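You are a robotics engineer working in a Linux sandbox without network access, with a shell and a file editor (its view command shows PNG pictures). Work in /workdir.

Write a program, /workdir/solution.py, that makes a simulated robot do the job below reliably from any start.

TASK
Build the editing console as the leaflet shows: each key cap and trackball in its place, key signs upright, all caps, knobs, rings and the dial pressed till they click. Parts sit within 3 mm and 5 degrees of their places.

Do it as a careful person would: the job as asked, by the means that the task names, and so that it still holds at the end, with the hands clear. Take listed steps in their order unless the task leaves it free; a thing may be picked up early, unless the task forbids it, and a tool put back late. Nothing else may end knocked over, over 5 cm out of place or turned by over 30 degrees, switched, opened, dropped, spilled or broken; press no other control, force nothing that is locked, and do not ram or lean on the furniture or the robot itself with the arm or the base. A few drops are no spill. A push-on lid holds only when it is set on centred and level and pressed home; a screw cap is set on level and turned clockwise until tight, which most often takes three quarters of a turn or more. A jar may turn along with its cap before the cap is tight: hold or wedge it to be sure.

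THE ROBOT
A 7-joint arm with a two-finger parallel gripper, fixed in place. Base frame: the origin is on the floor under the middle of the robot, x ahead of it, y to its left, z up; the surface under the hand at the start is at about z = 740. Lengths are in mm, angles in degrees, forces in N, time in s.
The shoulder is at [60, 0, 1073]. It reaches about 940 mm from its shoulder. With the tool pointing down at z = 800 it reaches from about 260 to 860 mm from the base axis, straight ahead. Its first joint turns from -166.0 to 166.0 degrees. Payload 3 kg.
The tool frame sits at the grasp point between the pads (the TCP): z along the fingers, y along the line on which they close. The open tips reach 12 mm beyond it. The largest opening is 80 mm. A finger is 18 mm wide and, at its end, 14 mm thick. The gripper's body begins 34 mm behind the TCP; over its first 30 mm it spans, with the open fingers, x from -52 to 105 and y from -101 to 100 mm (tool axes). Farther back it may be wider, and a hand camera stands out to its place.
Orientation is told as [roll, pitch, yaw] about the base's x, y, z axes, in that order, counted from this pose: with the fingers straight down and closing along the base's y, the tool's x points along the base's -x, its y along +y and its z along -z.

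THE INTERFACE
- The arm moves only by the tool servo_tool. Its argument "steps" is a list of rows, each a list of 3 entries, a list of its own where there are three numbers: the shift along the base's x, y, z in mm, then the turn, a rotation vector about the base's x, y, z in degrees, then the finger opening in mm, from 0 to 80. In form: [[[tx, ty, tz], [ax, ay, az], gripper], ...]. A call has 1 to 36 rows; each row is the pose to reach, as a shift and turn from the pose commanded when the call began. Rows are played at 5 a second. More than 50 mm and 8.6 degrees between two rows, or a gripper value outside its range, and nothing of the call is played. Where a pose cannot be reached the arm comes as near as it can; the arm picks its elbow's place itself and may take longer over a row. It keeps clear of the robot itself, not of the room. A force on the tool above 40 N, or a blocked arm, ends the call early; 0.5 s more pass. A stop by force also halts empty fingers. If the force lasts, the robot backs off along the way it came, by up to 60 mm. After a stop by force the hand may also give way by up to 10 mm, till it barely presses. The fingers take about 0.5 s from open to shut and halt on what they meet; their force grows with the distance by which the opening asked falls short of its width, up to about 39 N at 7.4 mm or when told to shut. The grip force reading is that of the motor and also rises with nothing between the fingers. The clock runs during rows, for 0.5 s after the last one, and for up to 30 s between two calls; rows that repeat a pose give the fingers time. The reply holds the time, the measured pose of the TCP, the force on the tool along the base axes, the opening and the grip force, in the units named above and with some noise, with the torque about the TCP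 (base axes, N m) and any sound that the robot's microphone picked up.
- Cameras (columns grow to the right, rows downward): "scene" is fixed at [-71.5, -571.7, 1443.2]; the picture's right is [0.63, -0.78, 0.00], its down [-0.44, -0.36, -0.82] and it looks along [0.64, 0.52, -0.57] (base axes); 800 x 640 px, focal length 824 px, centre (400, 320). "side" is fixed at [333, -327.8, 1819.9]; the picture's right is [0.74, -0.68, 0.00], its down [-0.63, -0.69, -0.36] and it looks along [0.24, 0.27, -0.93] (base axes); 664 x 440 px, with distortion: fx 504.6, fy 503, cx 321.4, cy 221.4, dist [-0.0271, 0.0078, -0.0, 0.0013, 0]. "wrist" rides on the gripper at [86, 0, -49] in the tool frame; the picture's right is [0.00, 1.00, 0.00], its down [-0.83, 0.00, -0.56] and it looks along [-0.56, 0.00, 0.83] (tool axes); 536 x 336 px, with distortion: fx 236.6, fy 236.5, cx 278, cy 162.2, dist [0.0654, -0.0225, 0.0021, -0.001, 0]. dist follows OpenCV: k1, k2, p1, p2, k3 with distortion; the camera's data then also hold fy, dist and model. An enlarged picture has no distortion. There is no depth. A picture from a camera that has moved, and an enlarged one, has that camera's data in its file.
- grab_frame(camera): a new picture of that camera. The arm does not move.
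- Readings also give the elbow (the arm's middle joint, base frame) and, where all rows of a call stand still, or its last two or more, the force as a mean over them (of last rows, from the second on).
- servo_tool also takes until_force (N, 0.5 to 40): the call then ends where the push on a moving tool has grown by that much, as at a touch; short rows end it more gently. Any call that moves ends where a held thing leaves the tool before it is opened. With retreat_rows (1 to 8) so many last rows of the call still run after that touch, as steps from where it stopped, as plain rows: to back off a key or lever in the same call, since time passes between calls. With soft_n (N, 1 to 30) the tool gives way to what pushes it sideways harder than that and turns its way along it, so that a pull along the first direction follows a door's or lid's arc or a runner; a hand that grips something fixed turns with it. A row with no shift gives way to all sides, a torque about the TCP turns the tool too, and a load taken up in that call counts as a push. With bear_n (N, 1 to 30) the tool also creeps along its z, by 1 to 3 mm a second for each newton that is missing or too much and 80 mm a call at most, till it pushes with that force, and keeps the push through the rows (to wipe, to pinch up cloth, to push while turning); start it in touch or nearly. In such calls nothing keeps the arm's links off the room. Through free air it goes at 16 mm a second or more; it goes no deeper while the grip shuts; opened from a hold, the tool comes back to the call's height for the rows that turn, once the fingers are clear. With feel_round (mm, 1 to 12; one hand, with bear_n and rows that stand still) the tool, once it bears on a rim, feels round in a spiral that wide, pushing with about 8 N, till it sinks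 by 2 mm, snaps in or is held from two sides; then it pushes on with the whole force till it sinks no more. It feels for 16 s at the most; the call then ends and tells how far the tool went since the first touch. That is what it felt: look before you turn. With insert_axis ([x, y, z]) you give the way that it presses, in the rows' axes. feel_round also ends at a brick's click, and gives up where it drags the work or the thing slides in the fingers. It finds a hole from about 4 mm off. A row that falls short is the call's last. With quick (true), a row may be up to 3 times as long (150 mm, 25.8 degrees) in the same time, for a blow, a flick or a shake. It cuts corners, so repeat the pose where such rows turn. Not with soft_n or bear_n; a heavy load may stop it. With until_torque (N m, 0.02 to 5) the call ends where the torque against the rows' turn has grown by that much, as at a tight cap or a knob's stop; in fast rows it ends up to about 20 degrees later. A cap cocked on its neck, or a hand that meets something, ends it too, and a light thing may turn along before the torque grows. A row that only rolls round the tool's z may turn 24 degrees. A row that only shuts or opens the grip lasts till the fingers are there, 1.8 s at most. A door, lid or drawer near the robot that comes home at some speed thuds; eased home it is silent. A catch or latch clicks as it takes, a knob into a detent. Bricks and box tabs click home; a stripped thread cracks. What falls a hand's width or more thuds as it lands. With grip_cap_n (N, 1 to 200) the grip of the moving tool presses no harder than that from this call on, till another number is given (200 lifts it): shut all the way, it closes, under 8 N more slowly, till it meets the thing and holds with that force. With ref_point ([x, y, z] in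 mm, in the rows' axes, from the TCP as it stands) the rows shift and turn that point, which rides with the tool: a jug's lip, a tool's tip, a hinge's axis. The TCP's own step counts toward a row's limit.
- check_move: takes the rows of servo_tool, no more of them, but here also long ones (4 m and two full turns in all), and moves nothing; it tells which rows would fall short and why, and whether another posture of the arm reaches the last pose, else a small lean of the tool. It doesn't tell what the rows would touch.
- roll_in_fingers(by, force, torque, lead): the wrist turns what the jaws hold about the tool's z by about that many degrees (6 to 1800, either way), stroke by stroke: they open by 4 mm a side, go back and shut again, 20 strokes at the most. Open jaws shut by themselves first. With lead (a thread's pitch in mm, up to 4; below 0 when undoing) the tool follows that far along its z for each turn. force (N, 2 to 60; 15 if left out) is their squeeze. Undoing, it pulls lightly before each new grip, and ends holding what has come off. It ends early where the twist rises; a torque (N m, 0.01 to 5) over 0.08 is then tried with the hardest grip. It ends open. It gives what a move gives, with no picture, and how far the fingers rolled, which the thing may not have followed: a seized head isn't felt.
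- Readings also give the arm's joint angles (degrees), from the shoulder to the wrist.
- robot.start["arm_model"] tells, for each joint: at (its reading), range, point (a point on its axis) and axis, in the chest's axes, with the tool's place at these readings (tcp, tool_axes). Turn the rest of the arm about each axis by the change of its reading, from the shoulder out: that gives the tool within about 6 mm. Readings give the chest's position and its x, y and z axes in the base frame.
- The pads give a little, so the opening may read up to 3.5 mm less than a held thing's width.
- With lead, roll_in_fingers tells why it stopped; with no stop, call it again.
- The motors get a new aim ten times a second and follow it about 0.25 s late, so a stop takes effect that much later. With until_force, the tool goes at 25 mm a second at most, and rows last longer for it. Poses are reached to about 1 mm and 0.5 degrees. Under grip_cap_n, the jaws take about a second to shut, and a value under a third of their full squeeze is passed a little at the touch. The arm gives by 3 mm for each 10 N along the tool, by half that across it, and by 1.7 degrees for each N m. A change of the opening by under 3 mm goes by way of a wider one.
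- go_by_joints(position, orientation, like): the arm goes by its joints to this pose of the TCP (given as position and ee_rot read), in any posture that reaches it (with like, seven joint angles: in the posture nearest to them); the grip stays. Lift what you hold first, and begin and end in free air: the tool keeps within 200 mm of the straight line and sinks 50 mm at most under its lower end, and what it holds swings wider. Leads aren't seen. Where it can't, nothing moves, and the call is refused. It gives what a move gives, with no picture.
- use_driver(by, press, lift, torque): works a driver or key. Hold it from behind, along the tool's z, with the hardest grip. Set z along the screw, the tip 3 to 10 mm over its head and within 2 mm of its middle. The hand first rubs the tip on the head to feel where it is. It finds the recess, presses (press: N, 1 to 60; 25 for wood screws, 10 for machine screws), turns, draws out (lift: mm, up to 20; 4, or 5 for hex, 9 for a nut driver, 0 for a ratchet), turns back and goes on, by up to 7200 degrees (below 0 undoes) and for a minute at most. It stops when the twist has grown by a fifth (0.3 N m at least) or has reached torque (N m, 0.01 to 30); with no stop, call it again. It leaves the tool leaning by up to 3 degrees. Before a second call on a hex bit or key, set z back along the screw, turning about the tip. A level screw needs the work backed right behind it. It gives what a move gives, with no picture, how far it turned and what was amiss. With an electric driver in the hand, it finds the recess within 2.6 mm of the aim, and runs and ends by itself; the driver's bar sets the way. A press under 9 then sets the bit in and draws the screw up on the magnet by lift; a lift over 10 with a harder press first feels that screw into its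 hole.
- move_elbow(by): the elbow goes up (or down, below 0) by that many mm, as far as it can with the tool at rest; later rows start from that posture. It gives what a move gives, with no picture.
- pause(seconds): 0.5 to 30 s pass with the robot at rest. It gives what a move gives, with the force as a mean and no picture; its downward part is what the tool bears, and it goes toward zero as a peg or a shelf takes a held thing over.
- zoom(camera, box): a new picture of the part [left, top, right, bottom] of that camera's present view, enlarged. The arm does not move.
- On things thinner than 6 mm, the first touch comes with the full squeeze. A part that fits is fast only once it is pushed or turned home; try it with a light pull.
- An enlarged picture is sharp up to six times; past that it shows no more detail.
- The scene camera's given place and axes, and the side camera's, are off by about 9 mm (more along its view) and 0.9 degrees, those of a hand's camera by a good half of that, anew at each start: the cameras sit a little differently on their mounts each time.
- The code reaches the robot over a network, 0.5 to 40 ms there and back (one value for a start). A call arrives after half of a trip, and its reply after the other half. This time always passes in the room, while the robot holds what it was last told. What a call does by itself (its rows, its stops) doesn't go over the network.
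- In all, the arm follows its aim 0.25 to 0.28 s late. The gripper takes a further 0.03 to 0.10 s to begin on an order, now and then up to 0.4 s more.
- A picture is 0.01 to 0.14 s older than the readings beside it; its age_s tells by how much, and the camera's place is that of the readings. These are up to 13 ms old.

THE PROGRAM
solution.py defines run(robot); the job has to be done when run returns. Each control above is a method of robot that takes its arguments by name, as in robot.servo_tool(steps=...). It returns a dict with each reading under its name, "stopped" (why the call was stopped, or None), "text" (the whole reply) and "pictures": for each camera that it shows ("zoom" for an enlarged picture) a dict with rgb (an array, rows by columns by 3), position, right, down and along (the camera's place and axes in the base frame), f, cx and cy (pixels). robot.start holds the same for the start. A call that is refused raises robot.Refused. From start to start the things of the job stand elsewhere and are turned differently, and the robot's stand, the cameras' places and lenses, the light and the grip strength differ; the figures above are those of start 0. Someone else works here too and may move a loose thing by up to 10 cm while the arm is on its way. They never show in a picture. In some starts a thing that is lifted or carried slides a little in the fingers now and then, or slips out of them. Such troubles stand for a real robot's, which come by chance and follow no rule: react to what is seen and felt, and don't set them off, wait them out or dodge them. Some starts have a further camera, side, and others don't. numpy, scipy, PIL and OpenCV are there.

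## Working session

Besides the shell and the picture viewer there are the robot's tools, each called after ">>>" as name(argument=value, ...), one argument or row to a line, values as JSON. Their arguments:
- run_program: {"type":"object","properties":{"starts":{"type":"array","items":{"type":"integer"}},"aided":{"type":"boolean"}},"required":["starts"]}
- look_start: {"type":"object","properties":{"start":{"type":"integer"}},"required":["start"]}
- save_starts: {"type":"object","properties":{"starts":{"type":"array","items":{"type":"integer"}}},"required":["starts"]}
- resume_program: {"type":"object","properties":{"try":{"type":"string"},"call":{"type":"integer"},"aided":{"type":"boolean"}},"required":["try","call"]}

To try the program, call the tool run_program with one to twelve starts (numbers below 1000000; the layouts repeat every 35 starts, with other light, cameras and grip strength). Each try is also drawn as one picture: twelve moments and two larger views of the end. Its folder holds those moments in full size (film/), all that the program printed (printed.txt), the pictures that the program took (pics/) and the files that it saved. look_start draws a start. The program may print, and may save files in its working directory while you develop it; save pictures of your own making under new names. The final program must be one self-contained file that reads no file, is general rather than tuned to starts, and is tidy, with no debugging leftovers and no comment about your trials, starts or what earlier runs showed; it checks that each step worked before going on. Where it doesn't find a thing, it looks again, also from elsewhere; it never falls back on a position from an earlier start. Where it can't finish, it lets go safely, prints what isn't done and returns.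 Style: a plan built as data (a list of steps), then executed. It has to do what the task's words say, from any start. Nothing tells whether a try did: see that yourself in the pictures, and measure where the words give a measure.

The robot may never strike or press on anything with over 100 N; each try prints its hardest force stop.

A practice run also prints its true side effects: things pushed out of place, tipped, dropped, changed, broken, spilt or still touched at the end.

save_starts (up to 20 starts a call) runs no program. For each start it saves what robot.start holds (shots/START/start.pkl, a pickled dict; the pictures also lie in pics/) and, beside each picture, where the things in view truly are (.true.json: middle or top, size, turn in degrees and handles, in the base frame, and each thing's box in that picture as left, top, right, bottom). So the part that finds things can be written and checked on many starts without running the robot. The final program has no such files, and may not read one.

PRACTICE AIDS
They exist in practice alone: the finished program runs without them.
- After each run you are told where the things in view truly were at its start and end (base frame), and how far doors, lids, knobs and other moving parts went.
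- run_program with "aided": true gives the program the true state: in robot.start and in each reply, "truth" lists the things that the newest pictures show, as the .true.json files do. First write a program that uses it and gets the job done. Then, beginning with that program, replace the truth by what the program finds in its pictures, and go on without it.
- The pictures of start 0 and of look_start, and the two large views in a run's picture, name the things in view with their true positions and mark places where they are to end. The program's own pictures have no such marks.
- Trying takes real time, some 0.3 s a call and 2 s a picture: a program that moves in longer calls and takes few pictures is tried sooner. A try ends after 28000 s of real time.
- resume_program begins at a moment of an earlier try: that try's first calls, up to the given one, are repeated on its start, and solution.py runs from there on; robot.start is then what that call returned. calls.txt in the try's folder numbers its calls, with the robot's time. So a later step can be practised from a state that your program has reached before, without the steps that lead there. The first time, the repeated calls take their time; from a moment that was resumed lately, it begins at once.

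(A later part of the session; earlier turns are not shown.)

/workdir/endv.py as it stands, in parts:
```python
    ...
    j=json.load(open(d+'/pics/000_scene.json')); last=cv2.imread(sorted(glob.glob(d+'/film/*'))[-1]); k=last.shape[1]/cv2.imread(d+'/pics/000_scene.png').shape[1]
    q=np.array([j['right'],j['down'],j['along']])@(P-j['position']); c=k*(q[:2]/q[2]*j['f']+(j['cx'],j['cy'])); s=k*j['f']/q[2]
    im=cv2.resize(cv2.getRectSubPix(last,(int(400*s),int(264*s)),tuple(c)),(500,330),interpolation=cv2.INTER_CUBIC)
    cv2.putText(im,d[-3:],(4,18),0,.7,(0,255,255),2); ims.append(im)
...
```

View /workdir/v/k.png

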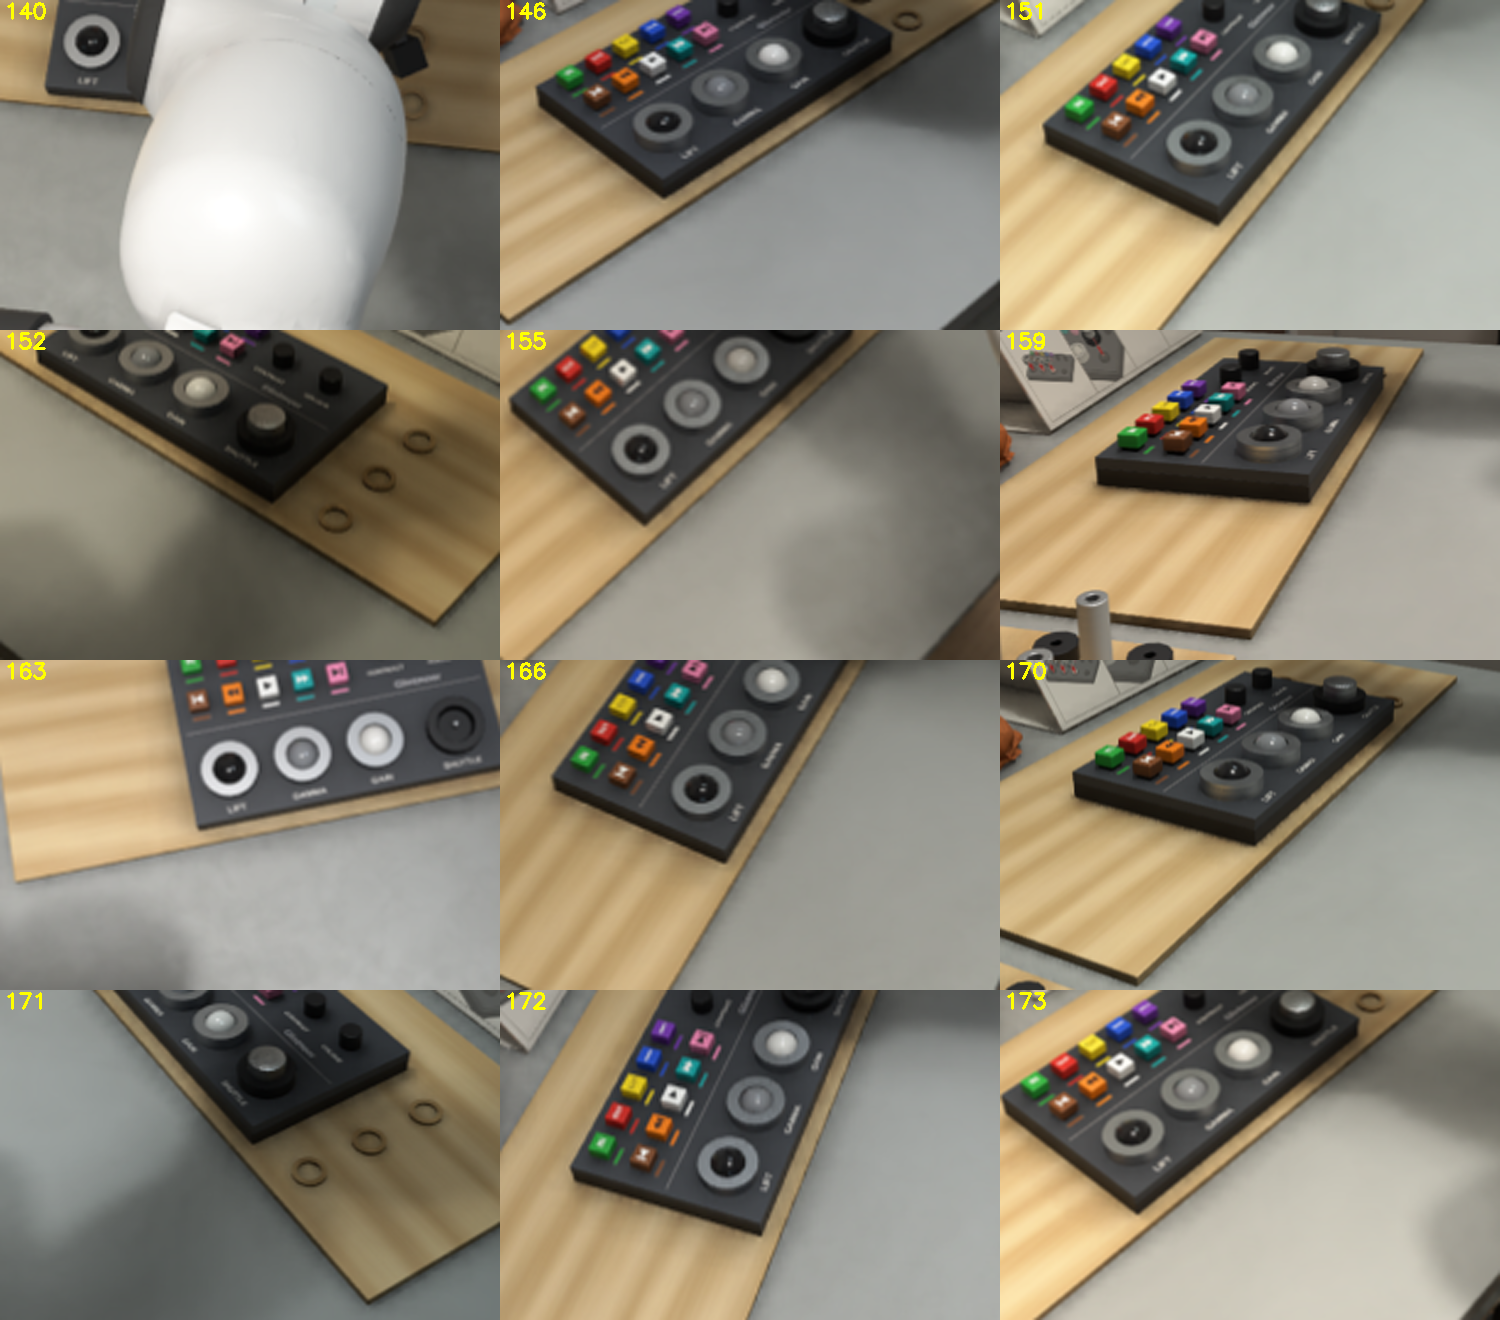

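```bash
cd /workdir && python3 - <<E
import cv2
print(cv2.imread('runs/036_start146/film/00_0s.png').shape,cv2.imread('runs/036_start146/pics/000_scene.png').shape)
s=open('endv.py').read()
s=s.replace("s=k*j['f']/q[2]","s=k*j['f']/q[2]; c[1]+=(last.shape[0]-k*cv2.imread(d+'/pics/000_scene.png').shape[0])/2-60*s")
s=s.replace("(int(400*s),int(264*s)),tuple(c)),(500,330),interpolation=cv2.INTER_CUBIC)","(int(400*s),int(340*s)),tuple(c)),(270,230),interpolation=cv2.INTER_CUBIC)\n    w=cv2.imread(d+'/film.png')[600:1000,640:]; w=(255*(w/255.)**.65).astype(np.uint8); im=np.hstack([im,cv2.resize(w[:,110:530],(240,230),interpolation=cv2.INTER_AREA)])")
open('endv.py','w').write(s)
E
python3 endv.py 036
```

```text
(400, 640, 3) (640, 800, 3)
```

View /workdir/v/k.png

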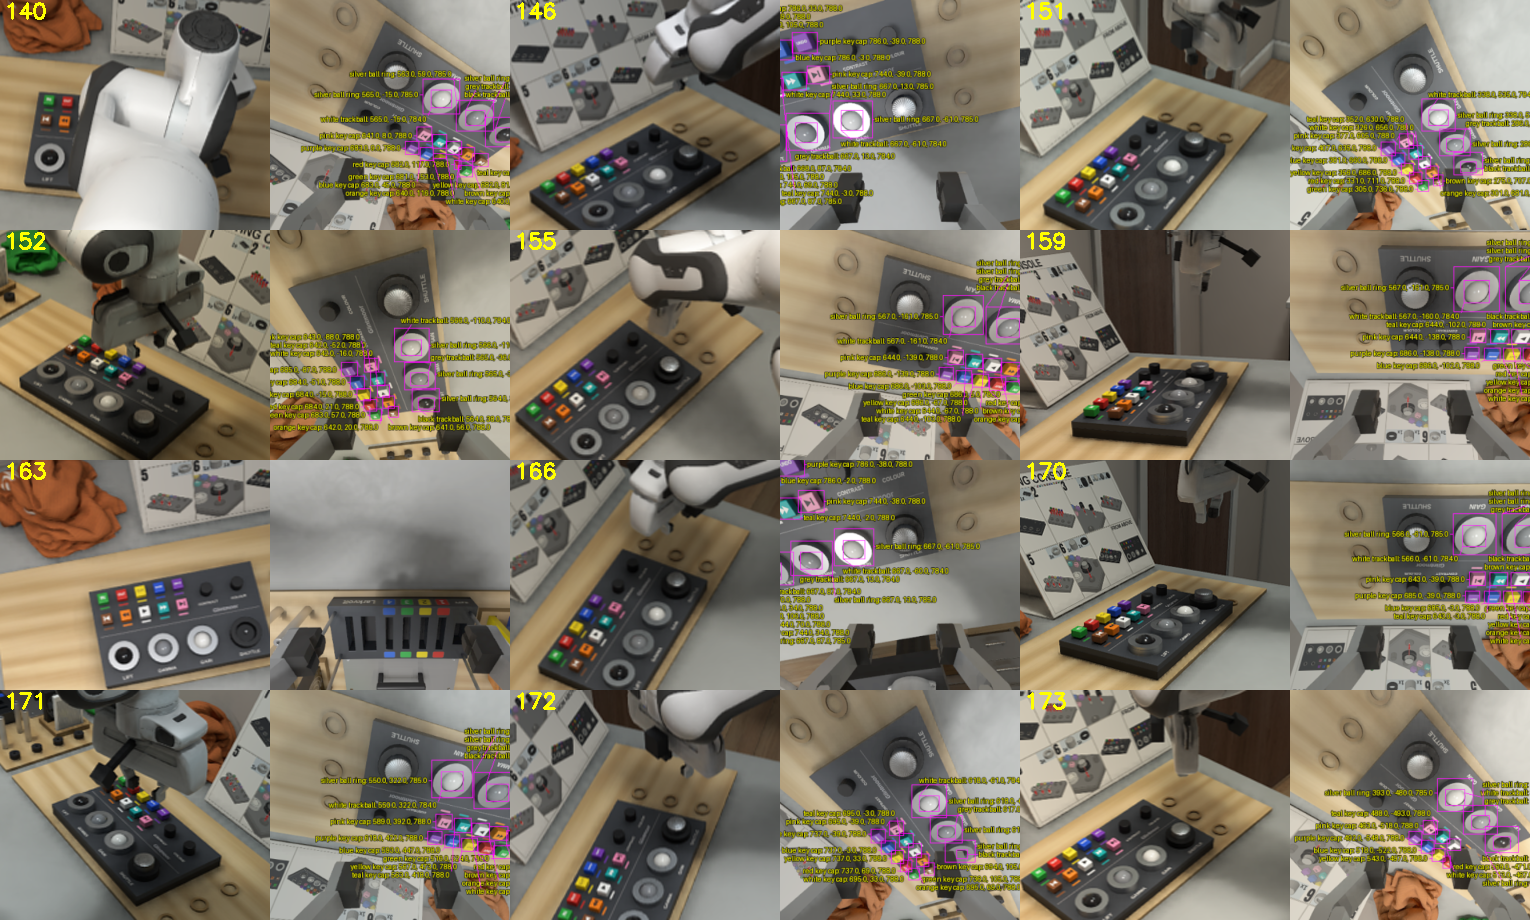

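```bash
cd /workdir && sed -i 's/-60\*s/-5*s/' endv.py && md5sum solution.py /tmp/final_B.py
```

```text
05fc1346d5beafc4f10c4faf08fda519  solution.py
05fc1346d5beafc4f10c4faf08fda519  /tmp/final_B.py
```

>>> run_program(
  starts=[141,142,143,144,145,147,148,149,150,153,154,156],
)

```text
start 141: the program ran to its end; ended at 664 s after 507 calls; force stops 0; side effects: none; picture: runs/038_start141/film.png
truly, at the start (base frame, mm): black trackball middle [785.0, -370.0, 766.0], turned -86.0 degrees; grey trackball middle [368.0, -155.0, 757.0], turned -153.0 degrees; white trackball middle [441.0, -142.0, 757.0], turned -103.0 degrees; green key cap middle [488.0, 145.0, 750.0], turned 95.0 degrees; red key cap middle [490.0, -171.0, 746.0], turned -64.0 degrees; yellow key cap middle [683.0, 176.0, 755.0], turned 47.0 degrees; blue key cap middle [741.0, 165.0, 755.0], turned 51.0 degrees; purple key cap middle [551.0, 221.0, 755.0], turned -145.0 degrees; brown key cap middle [783.0, 83.0, 755.0], turned -50.0 degrees; orange key cap middle [595.0, 253.0, 755.0], turned 114.0 degrees; white key cap middle [410.0, -58.0, 746.0], turned -83.0 degrees; teal key cap middle [429.0, 124.0, 746.0], turned 52.0 degrees; pink key cap middle [461.0, 65.0, 746.0], turned -163.0 degrees; silver ball ring middle [556.0, -423.0, 756.0], turned -141.0 degrees; silver ball ring middle [656.0, -423.0, 756.0], turned 81.0 degrees; silver ball ring middle [456.0, -409.0, 747.0], turned -53.0 degrees
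truly, at the end (base frame, mm): black trackball middle [566.0, 37.0, 784.0], turned -86.0 degrees; grey trackball middle [567.0, -37.0, 784.0], turned -155.0 degrees; white trackball middle [567.0, -111.0, 784.0], turned -102.0 degrees; green key cap middle [685.0, 55.0, 788.0], turned -89.0 degrees; red key cap middle [686.0, 19.0, 788.0], turned -90.0 degrees; yellow key cap middle [686.0, -17.0, 788.0], turned -90.0 degrees; blue key cap middle [686.0, -53.0, 788.0], turned -90.0 degrees; purple key cap middle [686.0, -89.0, 788.0], turned -90.0 degrees; brown key cap middle [643.0, 55.0, 788.0], turned -90.0 degrees; orange key cap middle [644.0, 19.0, 788.0], turned -90.0 degrees; white key cap middle [644.0, -17.0, 788.0], turned -90.0 degrees; teal key cap middle [644.0, -53.0, 788.0], turned -90.0 degrees; pink key cap middle [644.0, -89.0, 788.0], turned -90.0 degrees; silver ball ring middle [567.0, 37.0, 785.0], turned -141.0 degrees; silver ball ring middle [567.0, -111.0, 785.0], turned 81.0 degrees; silver ball ring middle [567.0, -37.0, 785.0], turned -37.0 degrees
The console is built.

start 142: the program ran to its end; ended at 676 s after 501 calls; force stops 0; side effects: none; picture: runs/038_start142/film.png
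truly, at the start (base frame, mm): black trackball middle [773.0, -326.0, 766.0], turned 158.0 degrees; grey trackball middle [691.0, -297.0, 766.0], turned 32.0 degrees; white trackball middle [694.0, -370.0, 757.0], turned -118.0 degrees; green key cap middle [767.0, 161.0, 755.0], turned -67.0 degrees; red key cap middle [412.0, 122.0, 746.0], turned 31.0 degrees; yellow key cap middle [782.0, 241.0, 755.0], turned -104.0 degrees; blue key cap middle [433.0, 225.0, 746.0], turned 69.0 degrees; purple key cap middle [617.0, 340.0, 755.0], turned -84.0 degrees; brown key cap middle [856.0, 308.0, 746.0], turned 92.0 degrees; orange key cap middle [442.0, -33.0, 746.0], turned 108.0 degrees; white key cap middle [442.0, 13.0, 746.0], turned -34.0 degrees; teal key cap middle [752.0, 87.0, 755.0], turned -120.0 degrees; pink key cap middle [388.0, 263.0, 746.0], turned -117.0 degrees; silver ball ring middle [615.0, -288.0, 756.0], turned -78.0 degrees; silver ball ring middle [435.0, -328.0, 747.0], turned 148.0 degrees; silver ball ring middle [418.0, -183.0, 747.0], turned -100.0 degrees
truly, at the end (base frame, mm): black trackball middle [565.0, 134.0, 784.0], turned 158.0 degrees; grey trackball middle [565.0, 60.0, 784.0], turned 31.0 degrees; white trackball middle [565.0, -14.0, 784.0], turned -117.0 degrees; green key cap middle [684.0, 152.0, 788.0], turned -91.0 degrees; red key cap middle [685.0, 115.0, 787.0], turned -91.0 degrees; yellow key cap middle [684.0, 80.0, 788.0], turned -90.0 degrees; blue key cap middle [684.0, 44.0, 788.0], turned -91.0 degrees; purple key cap middle [684.0, 8.0, 788.0], turned -89.0 degrees; brown key cap middle [642.0, 152.0, 788.0], turned -90.0 degrees; orange key cap middle [642.0, 116.0, 788.0], turned -90.0 degrees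; white key cap middle [642.0, 80.0, 788.0], turned -90.0 degrees; teal key cap middle [642.0, 44.0, 788.0], turned -91.0 degrees; pink key cap middle [642.0, 8.0, 788.0], turned -90.0 degrees; silver ball ring middle [565.0, 134.0, 785.0], turned -78.0 degrees; silver ball ring middle [565.0, 60.0, 785.0], turned 133.0 degrees; silver ball ring middle [565.0, -14.0, 785.0], turned -116.0 degrees
The console is built.

start 143: the program ran to its end; ended at 668 s after 498 calls; force stops 0; side effects: none; picture: runs/038_start143/film.png
truly, at the start (base frame, mm): black trackball middle [479.0, -204.0, 757.0], turned 74.0 degrees; grey trackball middle [765.0, -340.0, 766.0], turned 162.0 degrees; white trackball middle [456.0, -304.0, 757.0], turned 115.0 degrees; green key cap middle [428.0, 139.0, 746.0], turned -113.0 degrees; red key cap middle [745.0, 187.0, 755.0], turned -135.0 degrees; yellow key cap middle [608.0, 166.0, 755.0], turned 137.0 degrees; blue key cap middle [711.0, 127.0, 755.0], turned -144.0 degrees; purple key cap middle [421.0, 81.0, 746.0], turned 150.0 degrees; brown key cap middle [816.0, -107.0, 755.0], turned 27.0 degrees; orange key cap middle [833.0, 15.0, 755.0], turned 177.0 degrees; white key cap middle [498.0, -17.0, 746.0], turned -62.0 degrees; teal key cap middle [587.0, 230.0, 751.0], turned 173.0 degrees; pink key cap middle [543.0, -107.0, 751.0], turned 163.0 degrees; silver ball ring middle [563.0, -411.0, 756.0], turned -18.0 degrees; silver ball ring middle [466.0, -498.0, 747.0], turned 31.0 degrees; silver ball ring middle [807.0, -414.0, 756.0], turned 73.0 degrees
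truly, at the end (base frame, mm): black trackball middle [617.0, -13.0, 784.0], turned 73.0 degrees; grey trackball middle [617.0, -86.0, 784.0], turned 161.0 degrees; white trackball middle [617.0, -160.0, 784.0], turned 115.0 degrees; green key cap middle [736.0, 5.0, 788.0], turned -90.0 degrees; red key cap middle [736.0, -31.0, 788.0], turned -90.0 degrees; yellow key cap middle [736.0, -67.0, 788.0], turned -91.0 degrees; blue key cap middle [736.0, -103.0, 788.0], turned -91.0 degrees; purple key cap middle [736.0, -139.0, 788.0], turned -91.0 degrees; brown key cap middle [694.0, 5.0, 788.0], turned -90.0 degrees; orange key cap middle [694.0, -31.0, 788.0], turned -90.0 degrees; white key cap middle [694.0, -67.0, 788.0], turned -90.0 degrees; teal key cap middle [694.0, -103.0, 788.0], turned -90.0 degrees; pink key cap middle [694.0, -139.0, 788.0], turned -90.0 degrees; silver ball ring middle [617.0, -86.0, 785.0], turned -4.0 degrees; silver ball ring middle [617.0, -12.0, 785.0], turned 31.0 degrees; silver ball ring middle [617.0, -160.0, 785.0], turned 62.0 degrees
The console is built.

start 144: the program ran to its end; ended at 811 s after 557 calls; force stops 0; side effects: none; picture: runs/038_start144/film.png
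truly, at the start (base frame, mm): black trackball middle [407.0, -279.0, 757.0], turned 160.0 degrees; grey trackball middle [452.0, -376.0, 757.0], turned -25.0 degrees; white trackball middle [713.0, -316.0, 766.0], turned -172.0 degrees; green key cap middle [651.0, 218.0, 755.0], turned -127.0 degrees; red key cap middle [431.0, -55.0, 746.0], turned -124.0 degrees; yellow key cap middle [355.0, 146.0, 746.0], turned 22.0 degrees; blue key cap middle [575.0, 177.0, 755.0], turned 132.0 degrees; purple key cap middle [471.0, -104.0, 746.0], turned 171.0 degrees; brown key cap middle [754.0, 87.0, 755.0], turned -121.0 degrees; orange key cap middle [411.0, 19.0, 746.0], turned -32.0 degrees; white key cap middle [461.0, 80.0, 746.0], turned 124.0 degrees; teal key cap middle [443.0, 278.0, 746.0], turned -7.0 degrees; pink key cap middle [713.0, 165.0, 755.0], turned 34.0 degrees; silver ball ring middle [632.0, -391.0, 754.0], turned -40.0 degrees; silver ball ring middle [444.0, -210.0, 747.0], turned 99.0 degrees; silver ball ring middle [758.0, -396.0, 753.0], turned 21.0 degrees
truly, at the end (base frame, mm): black trackball middle [567.0, 88.0, 784.0], turned 159.0 degrees; grey trackball middle [567.0, 13.0, 784.0], turned -27.0 degrees; white trackball middle [567.0, -60.0, 784.0], turned -173.0 degrees; green key cap middle [686.0, 106.0, 788.0], turned -89.0 degrees; red key cap middle [686.0, 70.0, 788.0], turned -89.0 degrees; yellow key cap middle [686.0, 34.0, 788.0], turned -91.0 degrees; blue key cap middle [686.0, -2.0, 788.0], turned -90.0 degrees; purple key cap middle [686.0, -38.0, 788.0], turned -90.0 degrees; brown key cap middle [644.0, 106.0, 788.0], turned -90.0 degrees; orange key cap middle [644.0, 70.0, 788.0], turned -90.0 degrees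; white key cap middle [644.0, 34.0, 788.0], turned -90.0 degrees; teal key cap middle [644.0, -2.0, 788.0], turned -90.0 degrees; pink key cap middle [644.0, -38.0, 788.0], turned -90.0 degrees; silver ball ring middle [567.0, -60.0, 785.0], turned -40.0 degrees; silver ball ring middle [567.0, 88.0, 785.0], turned 97.0 degrees; silver ball ring middle [567.0, 14.0, 785.0], turned 27.0 degrees
The console is built.

start 145: the program ran to its end; ended at 683 s after 516 calls; force stops 0; side effects: none; picture: runs/038_start145/film.png
truly, at the start (base frame, mm): black trackball middle [787.0, -205.0, 766.0], turned -21.0 degrees; grey trackball middle [631.0, -278.0, 757.0], turned -68.0 degrees; white trackball middle [763.0, 81.0, 766.0], turned 60.0 degrees; green key cap middle [460.0, 189.0, 746.0], turned 121.0 degrees; red key cap middle [578.0, 331.0, 755.0], turned 120.0 degrees; yellow key cap middle [569.0, 402.0, 755.0], turned -65.0 degrees; blue key cap middle [632.0, 321.0, 755.0], turned -78.0 degrees; purple key cap middle [687.0, 489.0, 750.0], turned 168.0 degrees; brown key cap middle [764.0, 298.0, 755.0], turned -39.0 degrees; orange key cap middle [362.0, 435.0, 746.0], turned -8.0 degrees; white key cap middle [445.0, 292.0, 746.0], turned 34.0 degrees; teal key cap middle [435.0, 335.0, 746.0], turned 66.0 degrees; pink key cap middle [582.0, 454.0, 755.0], turned 29.0 degrees; silver ball ring middle [685.0, -152.0, 756.0], turned 40.0 degrees; silver ball ring middle [448.0, -45.0, 747.0], turned 16.0 degrees; silver ball ring middle [410.0, -204.0, 747.0], turned -78.0 degrees
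truly, at the end (base frame, mm): black trackball middle [566.0, 237.0, 784.0], turned -21.0 degrees; grey trackball middle [567.0, 163.0, 784.0], turned -69.0 degrees; white trackball middle [567.0, 89.0, 784.0], turned 54.0 degrees; green key cap middle [685.0, 255.0, 788.0], turned -90.0 degrees; red key cap middle [685.0, 219.0, 788.0], turned -90.0 degrees; yellow key cap middle [685.0, 183.0, 788.0], turned -90.0 degrees; blue key cap middle [686.0, 147.0, 788.0], turned -89.0 degrees; purple key cap middle [686.0, 111.0, 788.0], turned -90.0 degrees; brown key cap middle [643.0, 255.0, 788.0], turned -90.0 degrees; orange key cap middle [643.0, 219.0, 788.0], turned -90.0 degrees; white key cap middle [643.0, 183.0, 788.0], turned -90.0 degrees; teal key cap middle [644.0, 147.0, 788.0], turned -90.0 degrees; pink key cap middle [644.0, 111.0, 788.0], turned -90.0 degrees; silver ball ring middle [566.0, 237.0, 785.0], turned 42.0 degrees; silver ball ring middle [567.0, 163.0, 785.0], turned 45.0 degrees; silver ball ring middle [567.0, 89.0, 785.0], turned -77.0 degrees
The console is built.

start 147: the program ran to its end; ended at 579 s after 453 calls; force stops 0; side effects: none; picture: runs/038_start147/film.png
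truly, at the start (base frame, mm): black trackball middle [573.0, 368.0, 766.0], turned 135.0 degrees; grey trackball middle [518.0, 215.0, 757.0], turned -30.0 degrees; white trackball middle [552.0, 288.0, 766.0], turned 86.0 degrees; green key cap middle [117.0, 670.0, 755.0], turned -156.0 degrees; red key cap middle [234.0, 429.0, 746.0], turned 88.0 degrees; yellow key cap middle [313.0, 757.0, 755.0], turned -142.0 degrees; blue key cap middle [75.0, 504.0, 746.0], turned -136.0 degrees; purple key cap middle [218.0, 487.0, 746.0], turned 60.0 degrees; brown key cap middle [433.0, 701.0, 755.0], turned -154.0 degrees; orange key cap middle [454.0, 666.0, 755.0], turned 176.0 degrees; white key cap middle [276.0, 357.0, 746.0], turned 1.0 degrees; teal key cap middle [131.0, 501.0, 746.0], turned 46.0 degrees; pink key cap middle [244.0, 746.0, 755.0], turned 92.0 degrees; silver ball ring middle [387.0, 263.0, 747.0], turned -43.0 degrees; silver ball ring middle [680.0, 394.0, 756.0], turned -161.0 degrees; silver ball ring middle [737.0, 290.0, 747.0], turned -5.0 degrees
truly, at the end (base frame, mm): black trackball middle [305.0, 569.0, 784.0], turned 135.0 degrees; grey trackball middle [357.0, 517.0, 784.0], turned -27.0 degrees; white trackball middle [409.0, 464.0, 784.0], turned 86.0 degrees; green key cap middle [376.0, 666.0, 788.0], turned -45.0 degrees; red key cap middle [401.0, 640.0, 788.0], turned -45.0 degrees; yellow key cap middle [427.0, 615.0, 788.0], turned -45.0 degrees; blue key cap middle [452.0, 589.0, 788.0], turned -46.0 degrees; purple key cap middle [478.0, 564.0, 788.0], turned -46.0 degrees; brown key cap middle [346.0, 636.0, 788.0], turned -46.0 degrees; orange key cap middle [372.0, 610.0, 788.0], turned -45.0 degrees;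 white key cap middle [397.0, 585.0, 788.0], turned -44.0 degrees; teal key cap middle [422.0, 560.0, 788.0], turned -45.0 degrees; pink key cap middle [448.0, 534.0, 788.0], turned -44.0 degrees; silver ball ring middle [304.0, 569.0, 785.0], turned -43.0 degrees; silver ball ring middle [409.0, 464.0, 785.0], turned -161.0 degrees; silver ball ring middle [357.0, 516.0, 785.0], turned -5.0 degrees
The console is built.

start 148: the program ran to its end; ended at 757 s after 553 calls; force stops 0; side effects: none; picture: runs/038_start148/film.png
truly, at the start (base frame, mm): black trackball middle [509.0, -279.0, 757.0], turned -58.0 degrees; grey trackball middle [467.0, -123.0, 757.0], turned 135.0 degrees; white trackball middle [751.0, -309.0, 766.0], turned 2.0 degrees; green key cap middle [506.0, 170.0, 746.0], turned 110.0 degrees; red key cap middle [490.0, 320.0, 746.0], turned 151.0 degrees; yellow key cap middle [789.0, 127.0, 755.0], turned -176.0 degrees; blue key cap middle [531.0, -118.0, 746.0], turned -119.0 degrees; purple key cap middle [764.0, 176.0, 755.0], turned 115.0 degrees; brown key cap middle [831.0, 74.0, 755.0], turned -49.0 degrees; orange key cap middle [572.0, 237.0, 755.0], turned -5.0 degrees; white key cap middle [747.0, 285.0, 755.0], turned -117.0 degrees; teal key cap middle [540.0, 178.0, 750.0], turned 93.0 degrees; pink key cap middle [455.0, 210.0, 746.0], turned 78.0 degrees; silver ball ring middle [685.0, -378.0, 756.0], turned -73.0 degrees; silver ball ring middle [797.0, -426.0, 747.0], turned -91.0 degrees; silver ball ring middle [581.0, -305.0, 756.0], turned 1.0 degrees
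truly, at the end (base frame, mm): black trackball middle [616.0, 87.0, 784.0], turned -59.0 degrees; grey trackball middle [617.0, 14.0, 784.0], turned 135.0 degrees; white trackball middle [617.0, -61.0, 784.0], turned 4.0 degrees; green key cap middle [735.0, 106.0, 788.0], turned -90.0 degrees; red key cap middle [736.0, 70.0, 788.0], turned -90.0 degrees; yellow key cap middle [736.0, 34.0, 788.0], turned -90.0 degrees; blue key cap middle [736.0, -2.0, 788.0], turned -90.0 degrees; purple key cap middle [736.0, -38.0, 788.0], turned -90.0 degrees; brown key cap middle [693.0, 106.0, 788.0], turned -90.0 degrees; orange key cap middle [694.0, 70.0, 788.0], turned -90.0 degrees; white key cap middle [694.0, 34.0, 788.0], turned -90.0 degrees; teal key cap middle [694.0, -2.0, 788.0], turned -90.0 degrees; pink key cap middle [694.0, -38.0, 788.0], turned -90.0 degrees; silver ball ring middle [617.0, 13.0, 785.0], turned -60.0 degrees; silver ball ring middle [617.0, -61.0, 785.0], turned -115.0 degrees; silver ball ring middle [616.0, 87.0, 785.0], turned 1.0 degrees
The console is built.

start 149: the program ran to its end; ended at 658 s after 507 calls; force stops 1, the hardest at 40 N; side effects: none; picture: runs/038_start149/film.png
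truly, at the start (base frame, mm): black trackball middle [514.0, -469.0, 757.0], turned 108.0 degrees; grey trackball middle [447.0, -274.0, 757.0], turned 172.0 degrees; white trackball middle [679.0, -455.0, 757.0], turned 26.0 degrees; green key cap middle [472.0, 62.0, 746.0], turned 151.0 degrees; red key cap middle [734.0, 210.0, 755.0], turned 29.0 degrees; yellow key cap middle [427.0, 197.0, 746.0], turned -17.0 degrees; blue key cap middle [736.0, 147.0, 755.0], turned 116.0 degrees; purple key cap middle [778.0, -34.0, 755.0], turned -41.0 degrees; brown key cap middle [744.0, 21.0, 755.0], turned -61.0 degrees; orange key cap middle [741.0, 60.0, 755.0], turned -177.0 degrees; white key cap middle [416.0, 19.0, 746.0], turned 0.0 degrees; teal key cap middle [627.0, 127.0, 755.0], turned 125.0 degrees; pink key cap middle [550.0, 221.0, 755.0], turned -23.0 degrees; silver ball ring middle [757.0, -441.0, 754.0], turned 142.0 degrees; silver ball ring middle [535.0, -345.0, 756.0], turned 85.0 degrees; silver ball ring middle [403.0, -402.0, 747.0], turned 155.0 degrees
truly, at the end (base frame, mm): black trackball middle [568.0, 38.0, 784.0], turned 108.0 degrees; grey trackball middle [569.0, -36.0, 784.0], turned 171.0 degrees; white trackball middle [568.0, -110.0, 784.0], turned 19.0 degrees; green key cap middle [688.0, 56.0, 788.0], turned -91.0 degrees; red key cap middle [688.0, 20.0, 788.0], turned -90.0 degrees; yellow key cap middle [688.0, -16.0, 788.0], turned -90.0 degrees; blue key cap middle [687.0, -52.0, 788.0], turned -90.0 degrees; purple key cap middle [687.0, -88.0, 788.0], turned -90.0 degrees; brown key cap middle [646.0, 56.0, 788.0], turned -91.0 degrees; orange key cap middle [646.0, 20.0, 788.0], turned -90.0 degrees; white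 key cap middle [646.0, -16.0, 788.0], turned -90.0 degrees; teal key cap middle [645.0, -52.0, 788.0], turned -89.0 degrees; pink key cap middle [645.0, -88.0, 788.0], turned -90.0 degrees; silver ball ring middle [568.0, -110.0, 785.0], turned 122.0 degrees; silver ball ring middle [569.0, 38.0, 785.0], turned 84.0 degrees; silver ball ring middle [569.0, -36.0, 785.0], turned 155.0 degrees
The console is built.

start 150: the program ran to its end; ended at 766 s after 561 calls; force stops 0; side effects: none; picture: runs/038_start150/film.png
truly, at the start (base frame, mm): black trackball middle [767.0, -422.0, 757.0], turned 80.0 degrees; grey trackball middle [502.0, -332.0, 757.0], turned 159.0 degrees; white trackball middle [524.0, -167.0, 757.0], turned 84.0 degrees; green key cap middle [426.0, 189.0, 746.0], turned -170.0 degrees; red key cap middle [494.0, 116.0, 746.0], turned -18.0 degrees; yellow key cap middle [610.0, 234.0, 755.0], turned -157.0 degrees; blue key cap middle [524.0, 29.0, 746.0], turned -23.0 degrees; purple key cap middle [452.0, 1.0, 746.0], turned -82.0 degrees; brown key cap middle [701.0, 305.0, 755.0], turned 39.0 degrees; orange key cap middle [826.0, -27.0, 755.0], turned 152.0 degrees; white key cap middle [763.0, 328.0, 751.0], turned -180.0 degrees; teal key cap middle [660.0, 280.0, 755.0], turned -80.0 degrees; pink key cap middle [800.0, 91.0, 755.0], turned 148.0 degrees; silver ball ring middle [493.0, -72.0, 747.0], turned 67.0 degrees; silver ball ring middle [536.0, -257.0, 753.0], turned 113.0 degrees; silver ball ring middle [526.0, -407.0, 747.0], turned -71.0 degrees
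truly, at the end (base frame, mm): black trackball middle [618.0, 88.0, 784.0], turned 90.0 degrees; grey trackball middle [617.0, 15.0, 784.0], turned 160.0 degrees; white trackball middle [617.0, -59.0, 784.0], turned 84.0 degrees; green key cap middle [736.0, 106.0, 788.0], turned -91.0 degrees; red key cap middle [736.0, 70.0, 788.0], turned -91.0 degrees; yellow key cap middle [736.0, 34.0, 788.0], turned -90.0 degrees; blue key cap middle [736.0, -2.0, 788.0], turned -90.0 degrees; purple key cap middle [736.0, -38.0, 788.0], turned -91.0 degrees; brown key cap middle [694.0, 107.0, 787.0], turned -90.0 degrees; orange key cap middle [694.0, 71.0, 788.0], turned -89.0 degrees; white key cap middle [694.0, 35.0, 788.0], turned -90.0 degrees; teal key cap middle [694.0, -1.0, 788.0], turned -90.0 degrees; pink key cap middle [694.0, -37.0, 788.0], turned -90.0 degrees; silver ball ring middle [617.0, 89.0, 785.0], turned 65.0 degrees; silver ball ring middle [617.0, -59.0, 785.0], turned 113.0 degrees; silver ball ring middle [617.0, 15.0, 785.0], turned -71.0 degrees
The console is built.

start 153: the program ran to its end; ended at 622 s after 491 calls; force stops 0; side effects: none; picture: runs/038_start153/film.png
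truly, at the start (base frame, mm): black trackball middle [466.0, 236.0, 757.0], turned -65.0 degrees; grey trackball middle [445.0, 150.0, 757.0], turned -49.0 degrees; white trackball middle [655.0, 74.0, 757.0], turned 139.0 degrees; green key cap middle [249.0, 453.0, 746.0], turned 33.0 degrees; red key cap middle [165.0, 449.0, 746.0], turned 35.0 degrees; yellow key cap middle [220.0, 420.0, 746.0], turned 141.0 degrees; blue key cap middle [220.0, 691.0, 750.0], turned 28.0 degrees; purple key cap middle [598.0, 571.0, 755.0], turned -17.0 degrees; brown key cap middle [334.0, 716.0, 755.0], turned -44.0 degrees; orange key cap middle [377.0, 353.0, 746.0], turned -83.0 degrees; white key cap middle [438.0, 701.0, 755.0], turned 116.0 degrees; teal key cap middle [544.0, 613.0, 755.0], turned -131.0 degrees; pink key cap middle [500.0, 619.0, 755.0], turned 43.0 degrees; silver ball ring middle [767.0, 323.0, 756.0], turned 29.0 degrees; silver ball ring middle [763.0, 213.0, 754.0], turned 49.0 degrees; silver ball ring middle [719.0, 145.0, 752.0], turned 143.0 degrees
truly, at the end (base frame, mm): black trackball middle [377.0, 497.0, 784.0], turned -66.0 degrees; grey trackball middle [429.0, 444.0, 784.0], turned -49.0 degrees; white trackball middle [481.0, 392.0, 784.0], turned 139.0 degrees; green key cap middle [449.0, 593.0, 788.0], turned -45.0 degrees; red key cap middle [474.0, 568.0, 788.0], turned -45.0 degrees; yellow key cap middle [499.0, 542.0, 788.0], turned -45.0 degrees; blue key cap middle [525.0, 517.0, 788.0], turned -45.0 degrees; purple key cap middle [550.0, 491.0, 788.0], turned -45.0 degrees; brown key cap middle [419.0, 563.0, 788.0], turned -45.0 degrees; orange key cap middle [444.0, 538.0, 788.0], turned -45.0 degrees; white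 key cap middle [470.0, 512.0, 788.0], turned -46.0 degrees; teal key cap middle [495.0, 487.0, 788.0], turned -45.0 degrees; pink key cap middle [520.0, 461.0, 788.0], turned -46.0 degrees; silver ball ring middle [377.0, 496.0, 785.0], turned 28.0 degrees; silver ball ring middle [481.0, 391.0, 785.0], turned 48.0 degrees; silver ball ring middle [429.0, 444.0, 785.0], turned 143.0 degrees
The console is built.

start 154: the program ran to its end; ended at 619 s after 477 calls; force stops 0; side effects: none; picture: runs/038_start154/film.png
truly, at the start (base frame, mm): black trackball middle [576.0, -215.0, 766.0], turned 91.0 degrees; grey trackball middle [685.0, -195.0, 766.0], turned 90.0 degrees; white trackball middle [749.0, -92.0, 766.0], turned -117.0 degrees; green key cap middle [389.0, 218.0, 746.0], turned -20.0 degrees; red key cap middle [467.0, 276.0, 746.0], turned -51.0 degrees; yellow key cap middle [655.0, 291.0, 755.0], turned 140.0 degrees; blue key cap middle [673.0, 365.0, 755.0], turned -70.0 degrees; purple key cap middle [449.0, 15.0, 746.0], turned -157.0 degrees; brown key cap middle [709.0, 284.0, 755.0], turned 166.0 degrees; orange key cap middle [758.0, 72.0, 755.0], turned 86.0 degrees; white key cap middle [742.0, 186.0, 755.0], turned -155.0 degrees; teal key cap middle [442.0, 374.0, 746.0], turned 143.0 degrees; pink key cap middle [452.0, 213.0, 746.0], turned 170.0 degrees; silver ball ring middle [429.0, -233.0, 747.0], turned 85.0 degrees; silver ball ring middle [407.0, -138.0, 747.0], turned -167.0 degrees; silver ball ring middle [695.0, -346.0, 753.0], turned -106.0 degrees
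truly, at the end (base frame, mm): black trackball middle [567.0, 137.0, 784.0], turned 90.0 degrees; grey trackball middle [567.0, 63.0, 784.0], turned 89.0 degrees; white trackball middle [567.0, -11.0, 784.0], turned -116.0 degrees; green key cap middle [686.0, 155.0, 788.0], turned -90.0 degrees; red key cap middle [686.0, 119.0, 788.0], turned -90.0 degrees; yellow key cap middle [686.0, 83.0, 788.0], turned -89.0 degrees; blue key cap middle [686.0, 47.0, 788.0], turned -90.0 degrees; purple key cap middle [686.0, 11.0, 788.0], turned -90.0 degrees; brown key cap middle [644.0, 155.0, 788.0], turned -90.0 degrees; orange key cap middle [644.0, 119.0, 788.0], turned -90.0 degrees; white key cap middle [644.0, 83.0, 788.0], turned -90.0 degrees; teal key cap middle [644.0, 47.0, 788.0], turned -90.0 degrees; pink key cap middle [644.0, 11.0, 788.0], turned -90.0 degrees; silver ball ring middle [567.0, 63.0, 785.0], turned 40.0 degrees; silver ball ring middle [567.0, 137.0, 785.0], turned -169.0 degrees; silver ball ring middle [567.0, -11.0, 785.0], turned -110.0 degrees
The console is built.

start 156: the program ran to its end; ended at 636 s after 486 calls; force stops 0; side effects: none; picture: runs/038_start156/film.png
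truly, at the start (base frame, mm): black trackball middle [435.0, -170.0, 757.0], turned -118.0 degrees; grey trackball middle [382.0, -397.0, 757.0], turned -104.0 degrees; white trackball middle [670.0, -458.0, 757.0], turned 165.0 degrees; green key cap middle [764.0, -42.0, 755.0], turned -68.0 degrees; red key cap middle [580.0, 266.0, 755.0], turned -77.0 degrees; yellow key cap middle [789.0, 73.0, 755.0], turned 80.0 degrees; blue key cap middle [653.0, 149.0, 755.0], turned 162.0 degrees; purple key cap middle [396.0, 155.0, 746.0], turned -23.0 degrees; brown key cap middle [551.0, 186.0, 755.0], turned 39.0 degrees; orange key cap middle [447.0, 127.0, 746.0], turned 118.0 degrees; white key cap middle [464.0, 201.0, 746.0], turned -76.0 degrees; teal key cap middle [856.0, 248.0, 746.0], turned 62.0 degrees; pink key cap middle [619.0, 264.0, 755.0], turned -91.0 degrees; silver ball ring middle [550.0, -380.0, 756.0], turned -90.0 degrees; silver ball ring middle [645.0, -380.0, 756.0], turned -90.0 degrees; silver ball ring middle [773.0, -400.0, 756.0], turned 59.0 degrees
truly, at the end (base frame, mm): black trackball middle [564.0, 37.0, 784.0], turned -118.0 degrees; grey trackball middle [564.0, -37.0, 784.0], turned -105.0 degrees; white trackball middle [566.0, -111.0, 784.0], turned 164.0 degrees; green key cap middle [682.0, 56.0, 788.0], turned -89.0 degrees; red key cap middle [683.0, 20.0, 788.0], turned -90.0 degrees; yellow key cap middle [683.0, -16.0, 788.0], turned -89.0 degrees; blue key cap middle [684.0, -52.0, 788.0], turned -89.0 degrees; purple key cap middle [684.0, -88.0, 788.0], turned -89.0 degrees; brown key cap middle [640.0, 56.0, 788.0], turned -90.0 degrees; orange key cap middle [641.0, 20.0, 788.0], turned -89.0 degrees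; white key cap middle [641.0, -16.0, 788.0], turned -89.0 degrees; teal key cap middle [642.0, -52.0, 788.0], turned -90.0 degrees; pink key cap middle [642.0, -88.0, 788.0], turned -89.0 degrees; silver ball ring middle [563.0, 37.0, 785.0], turned -89.0 degrees; silver ball ring middle [564.0, -37.0, 785.0], turned -87.0 degrees; silver ball ring middle [565.0, -111.0, 785.0], turned 60.0 degrees
The console is built.
```

```bash
cd /workdir; python3 endv.py 038
```

```text
(no output)
```

View /workdir/v/k.png

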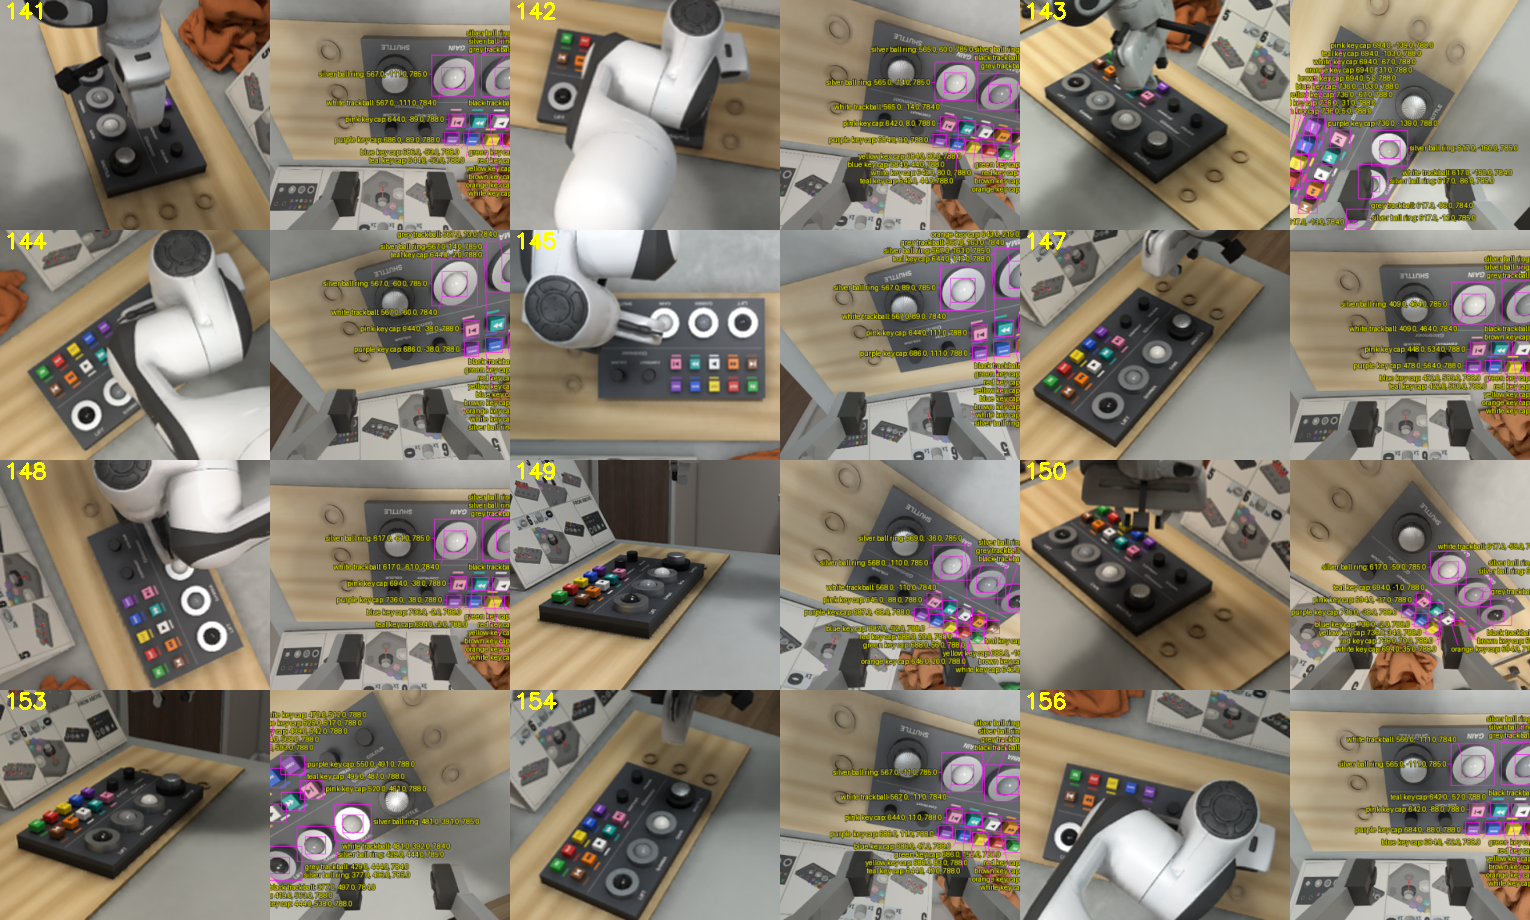

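```bash
cd /workdir && md5sum solution.py
```

```text
05fc1346d5beafc4f10c4faf08fda519  solution.py
```

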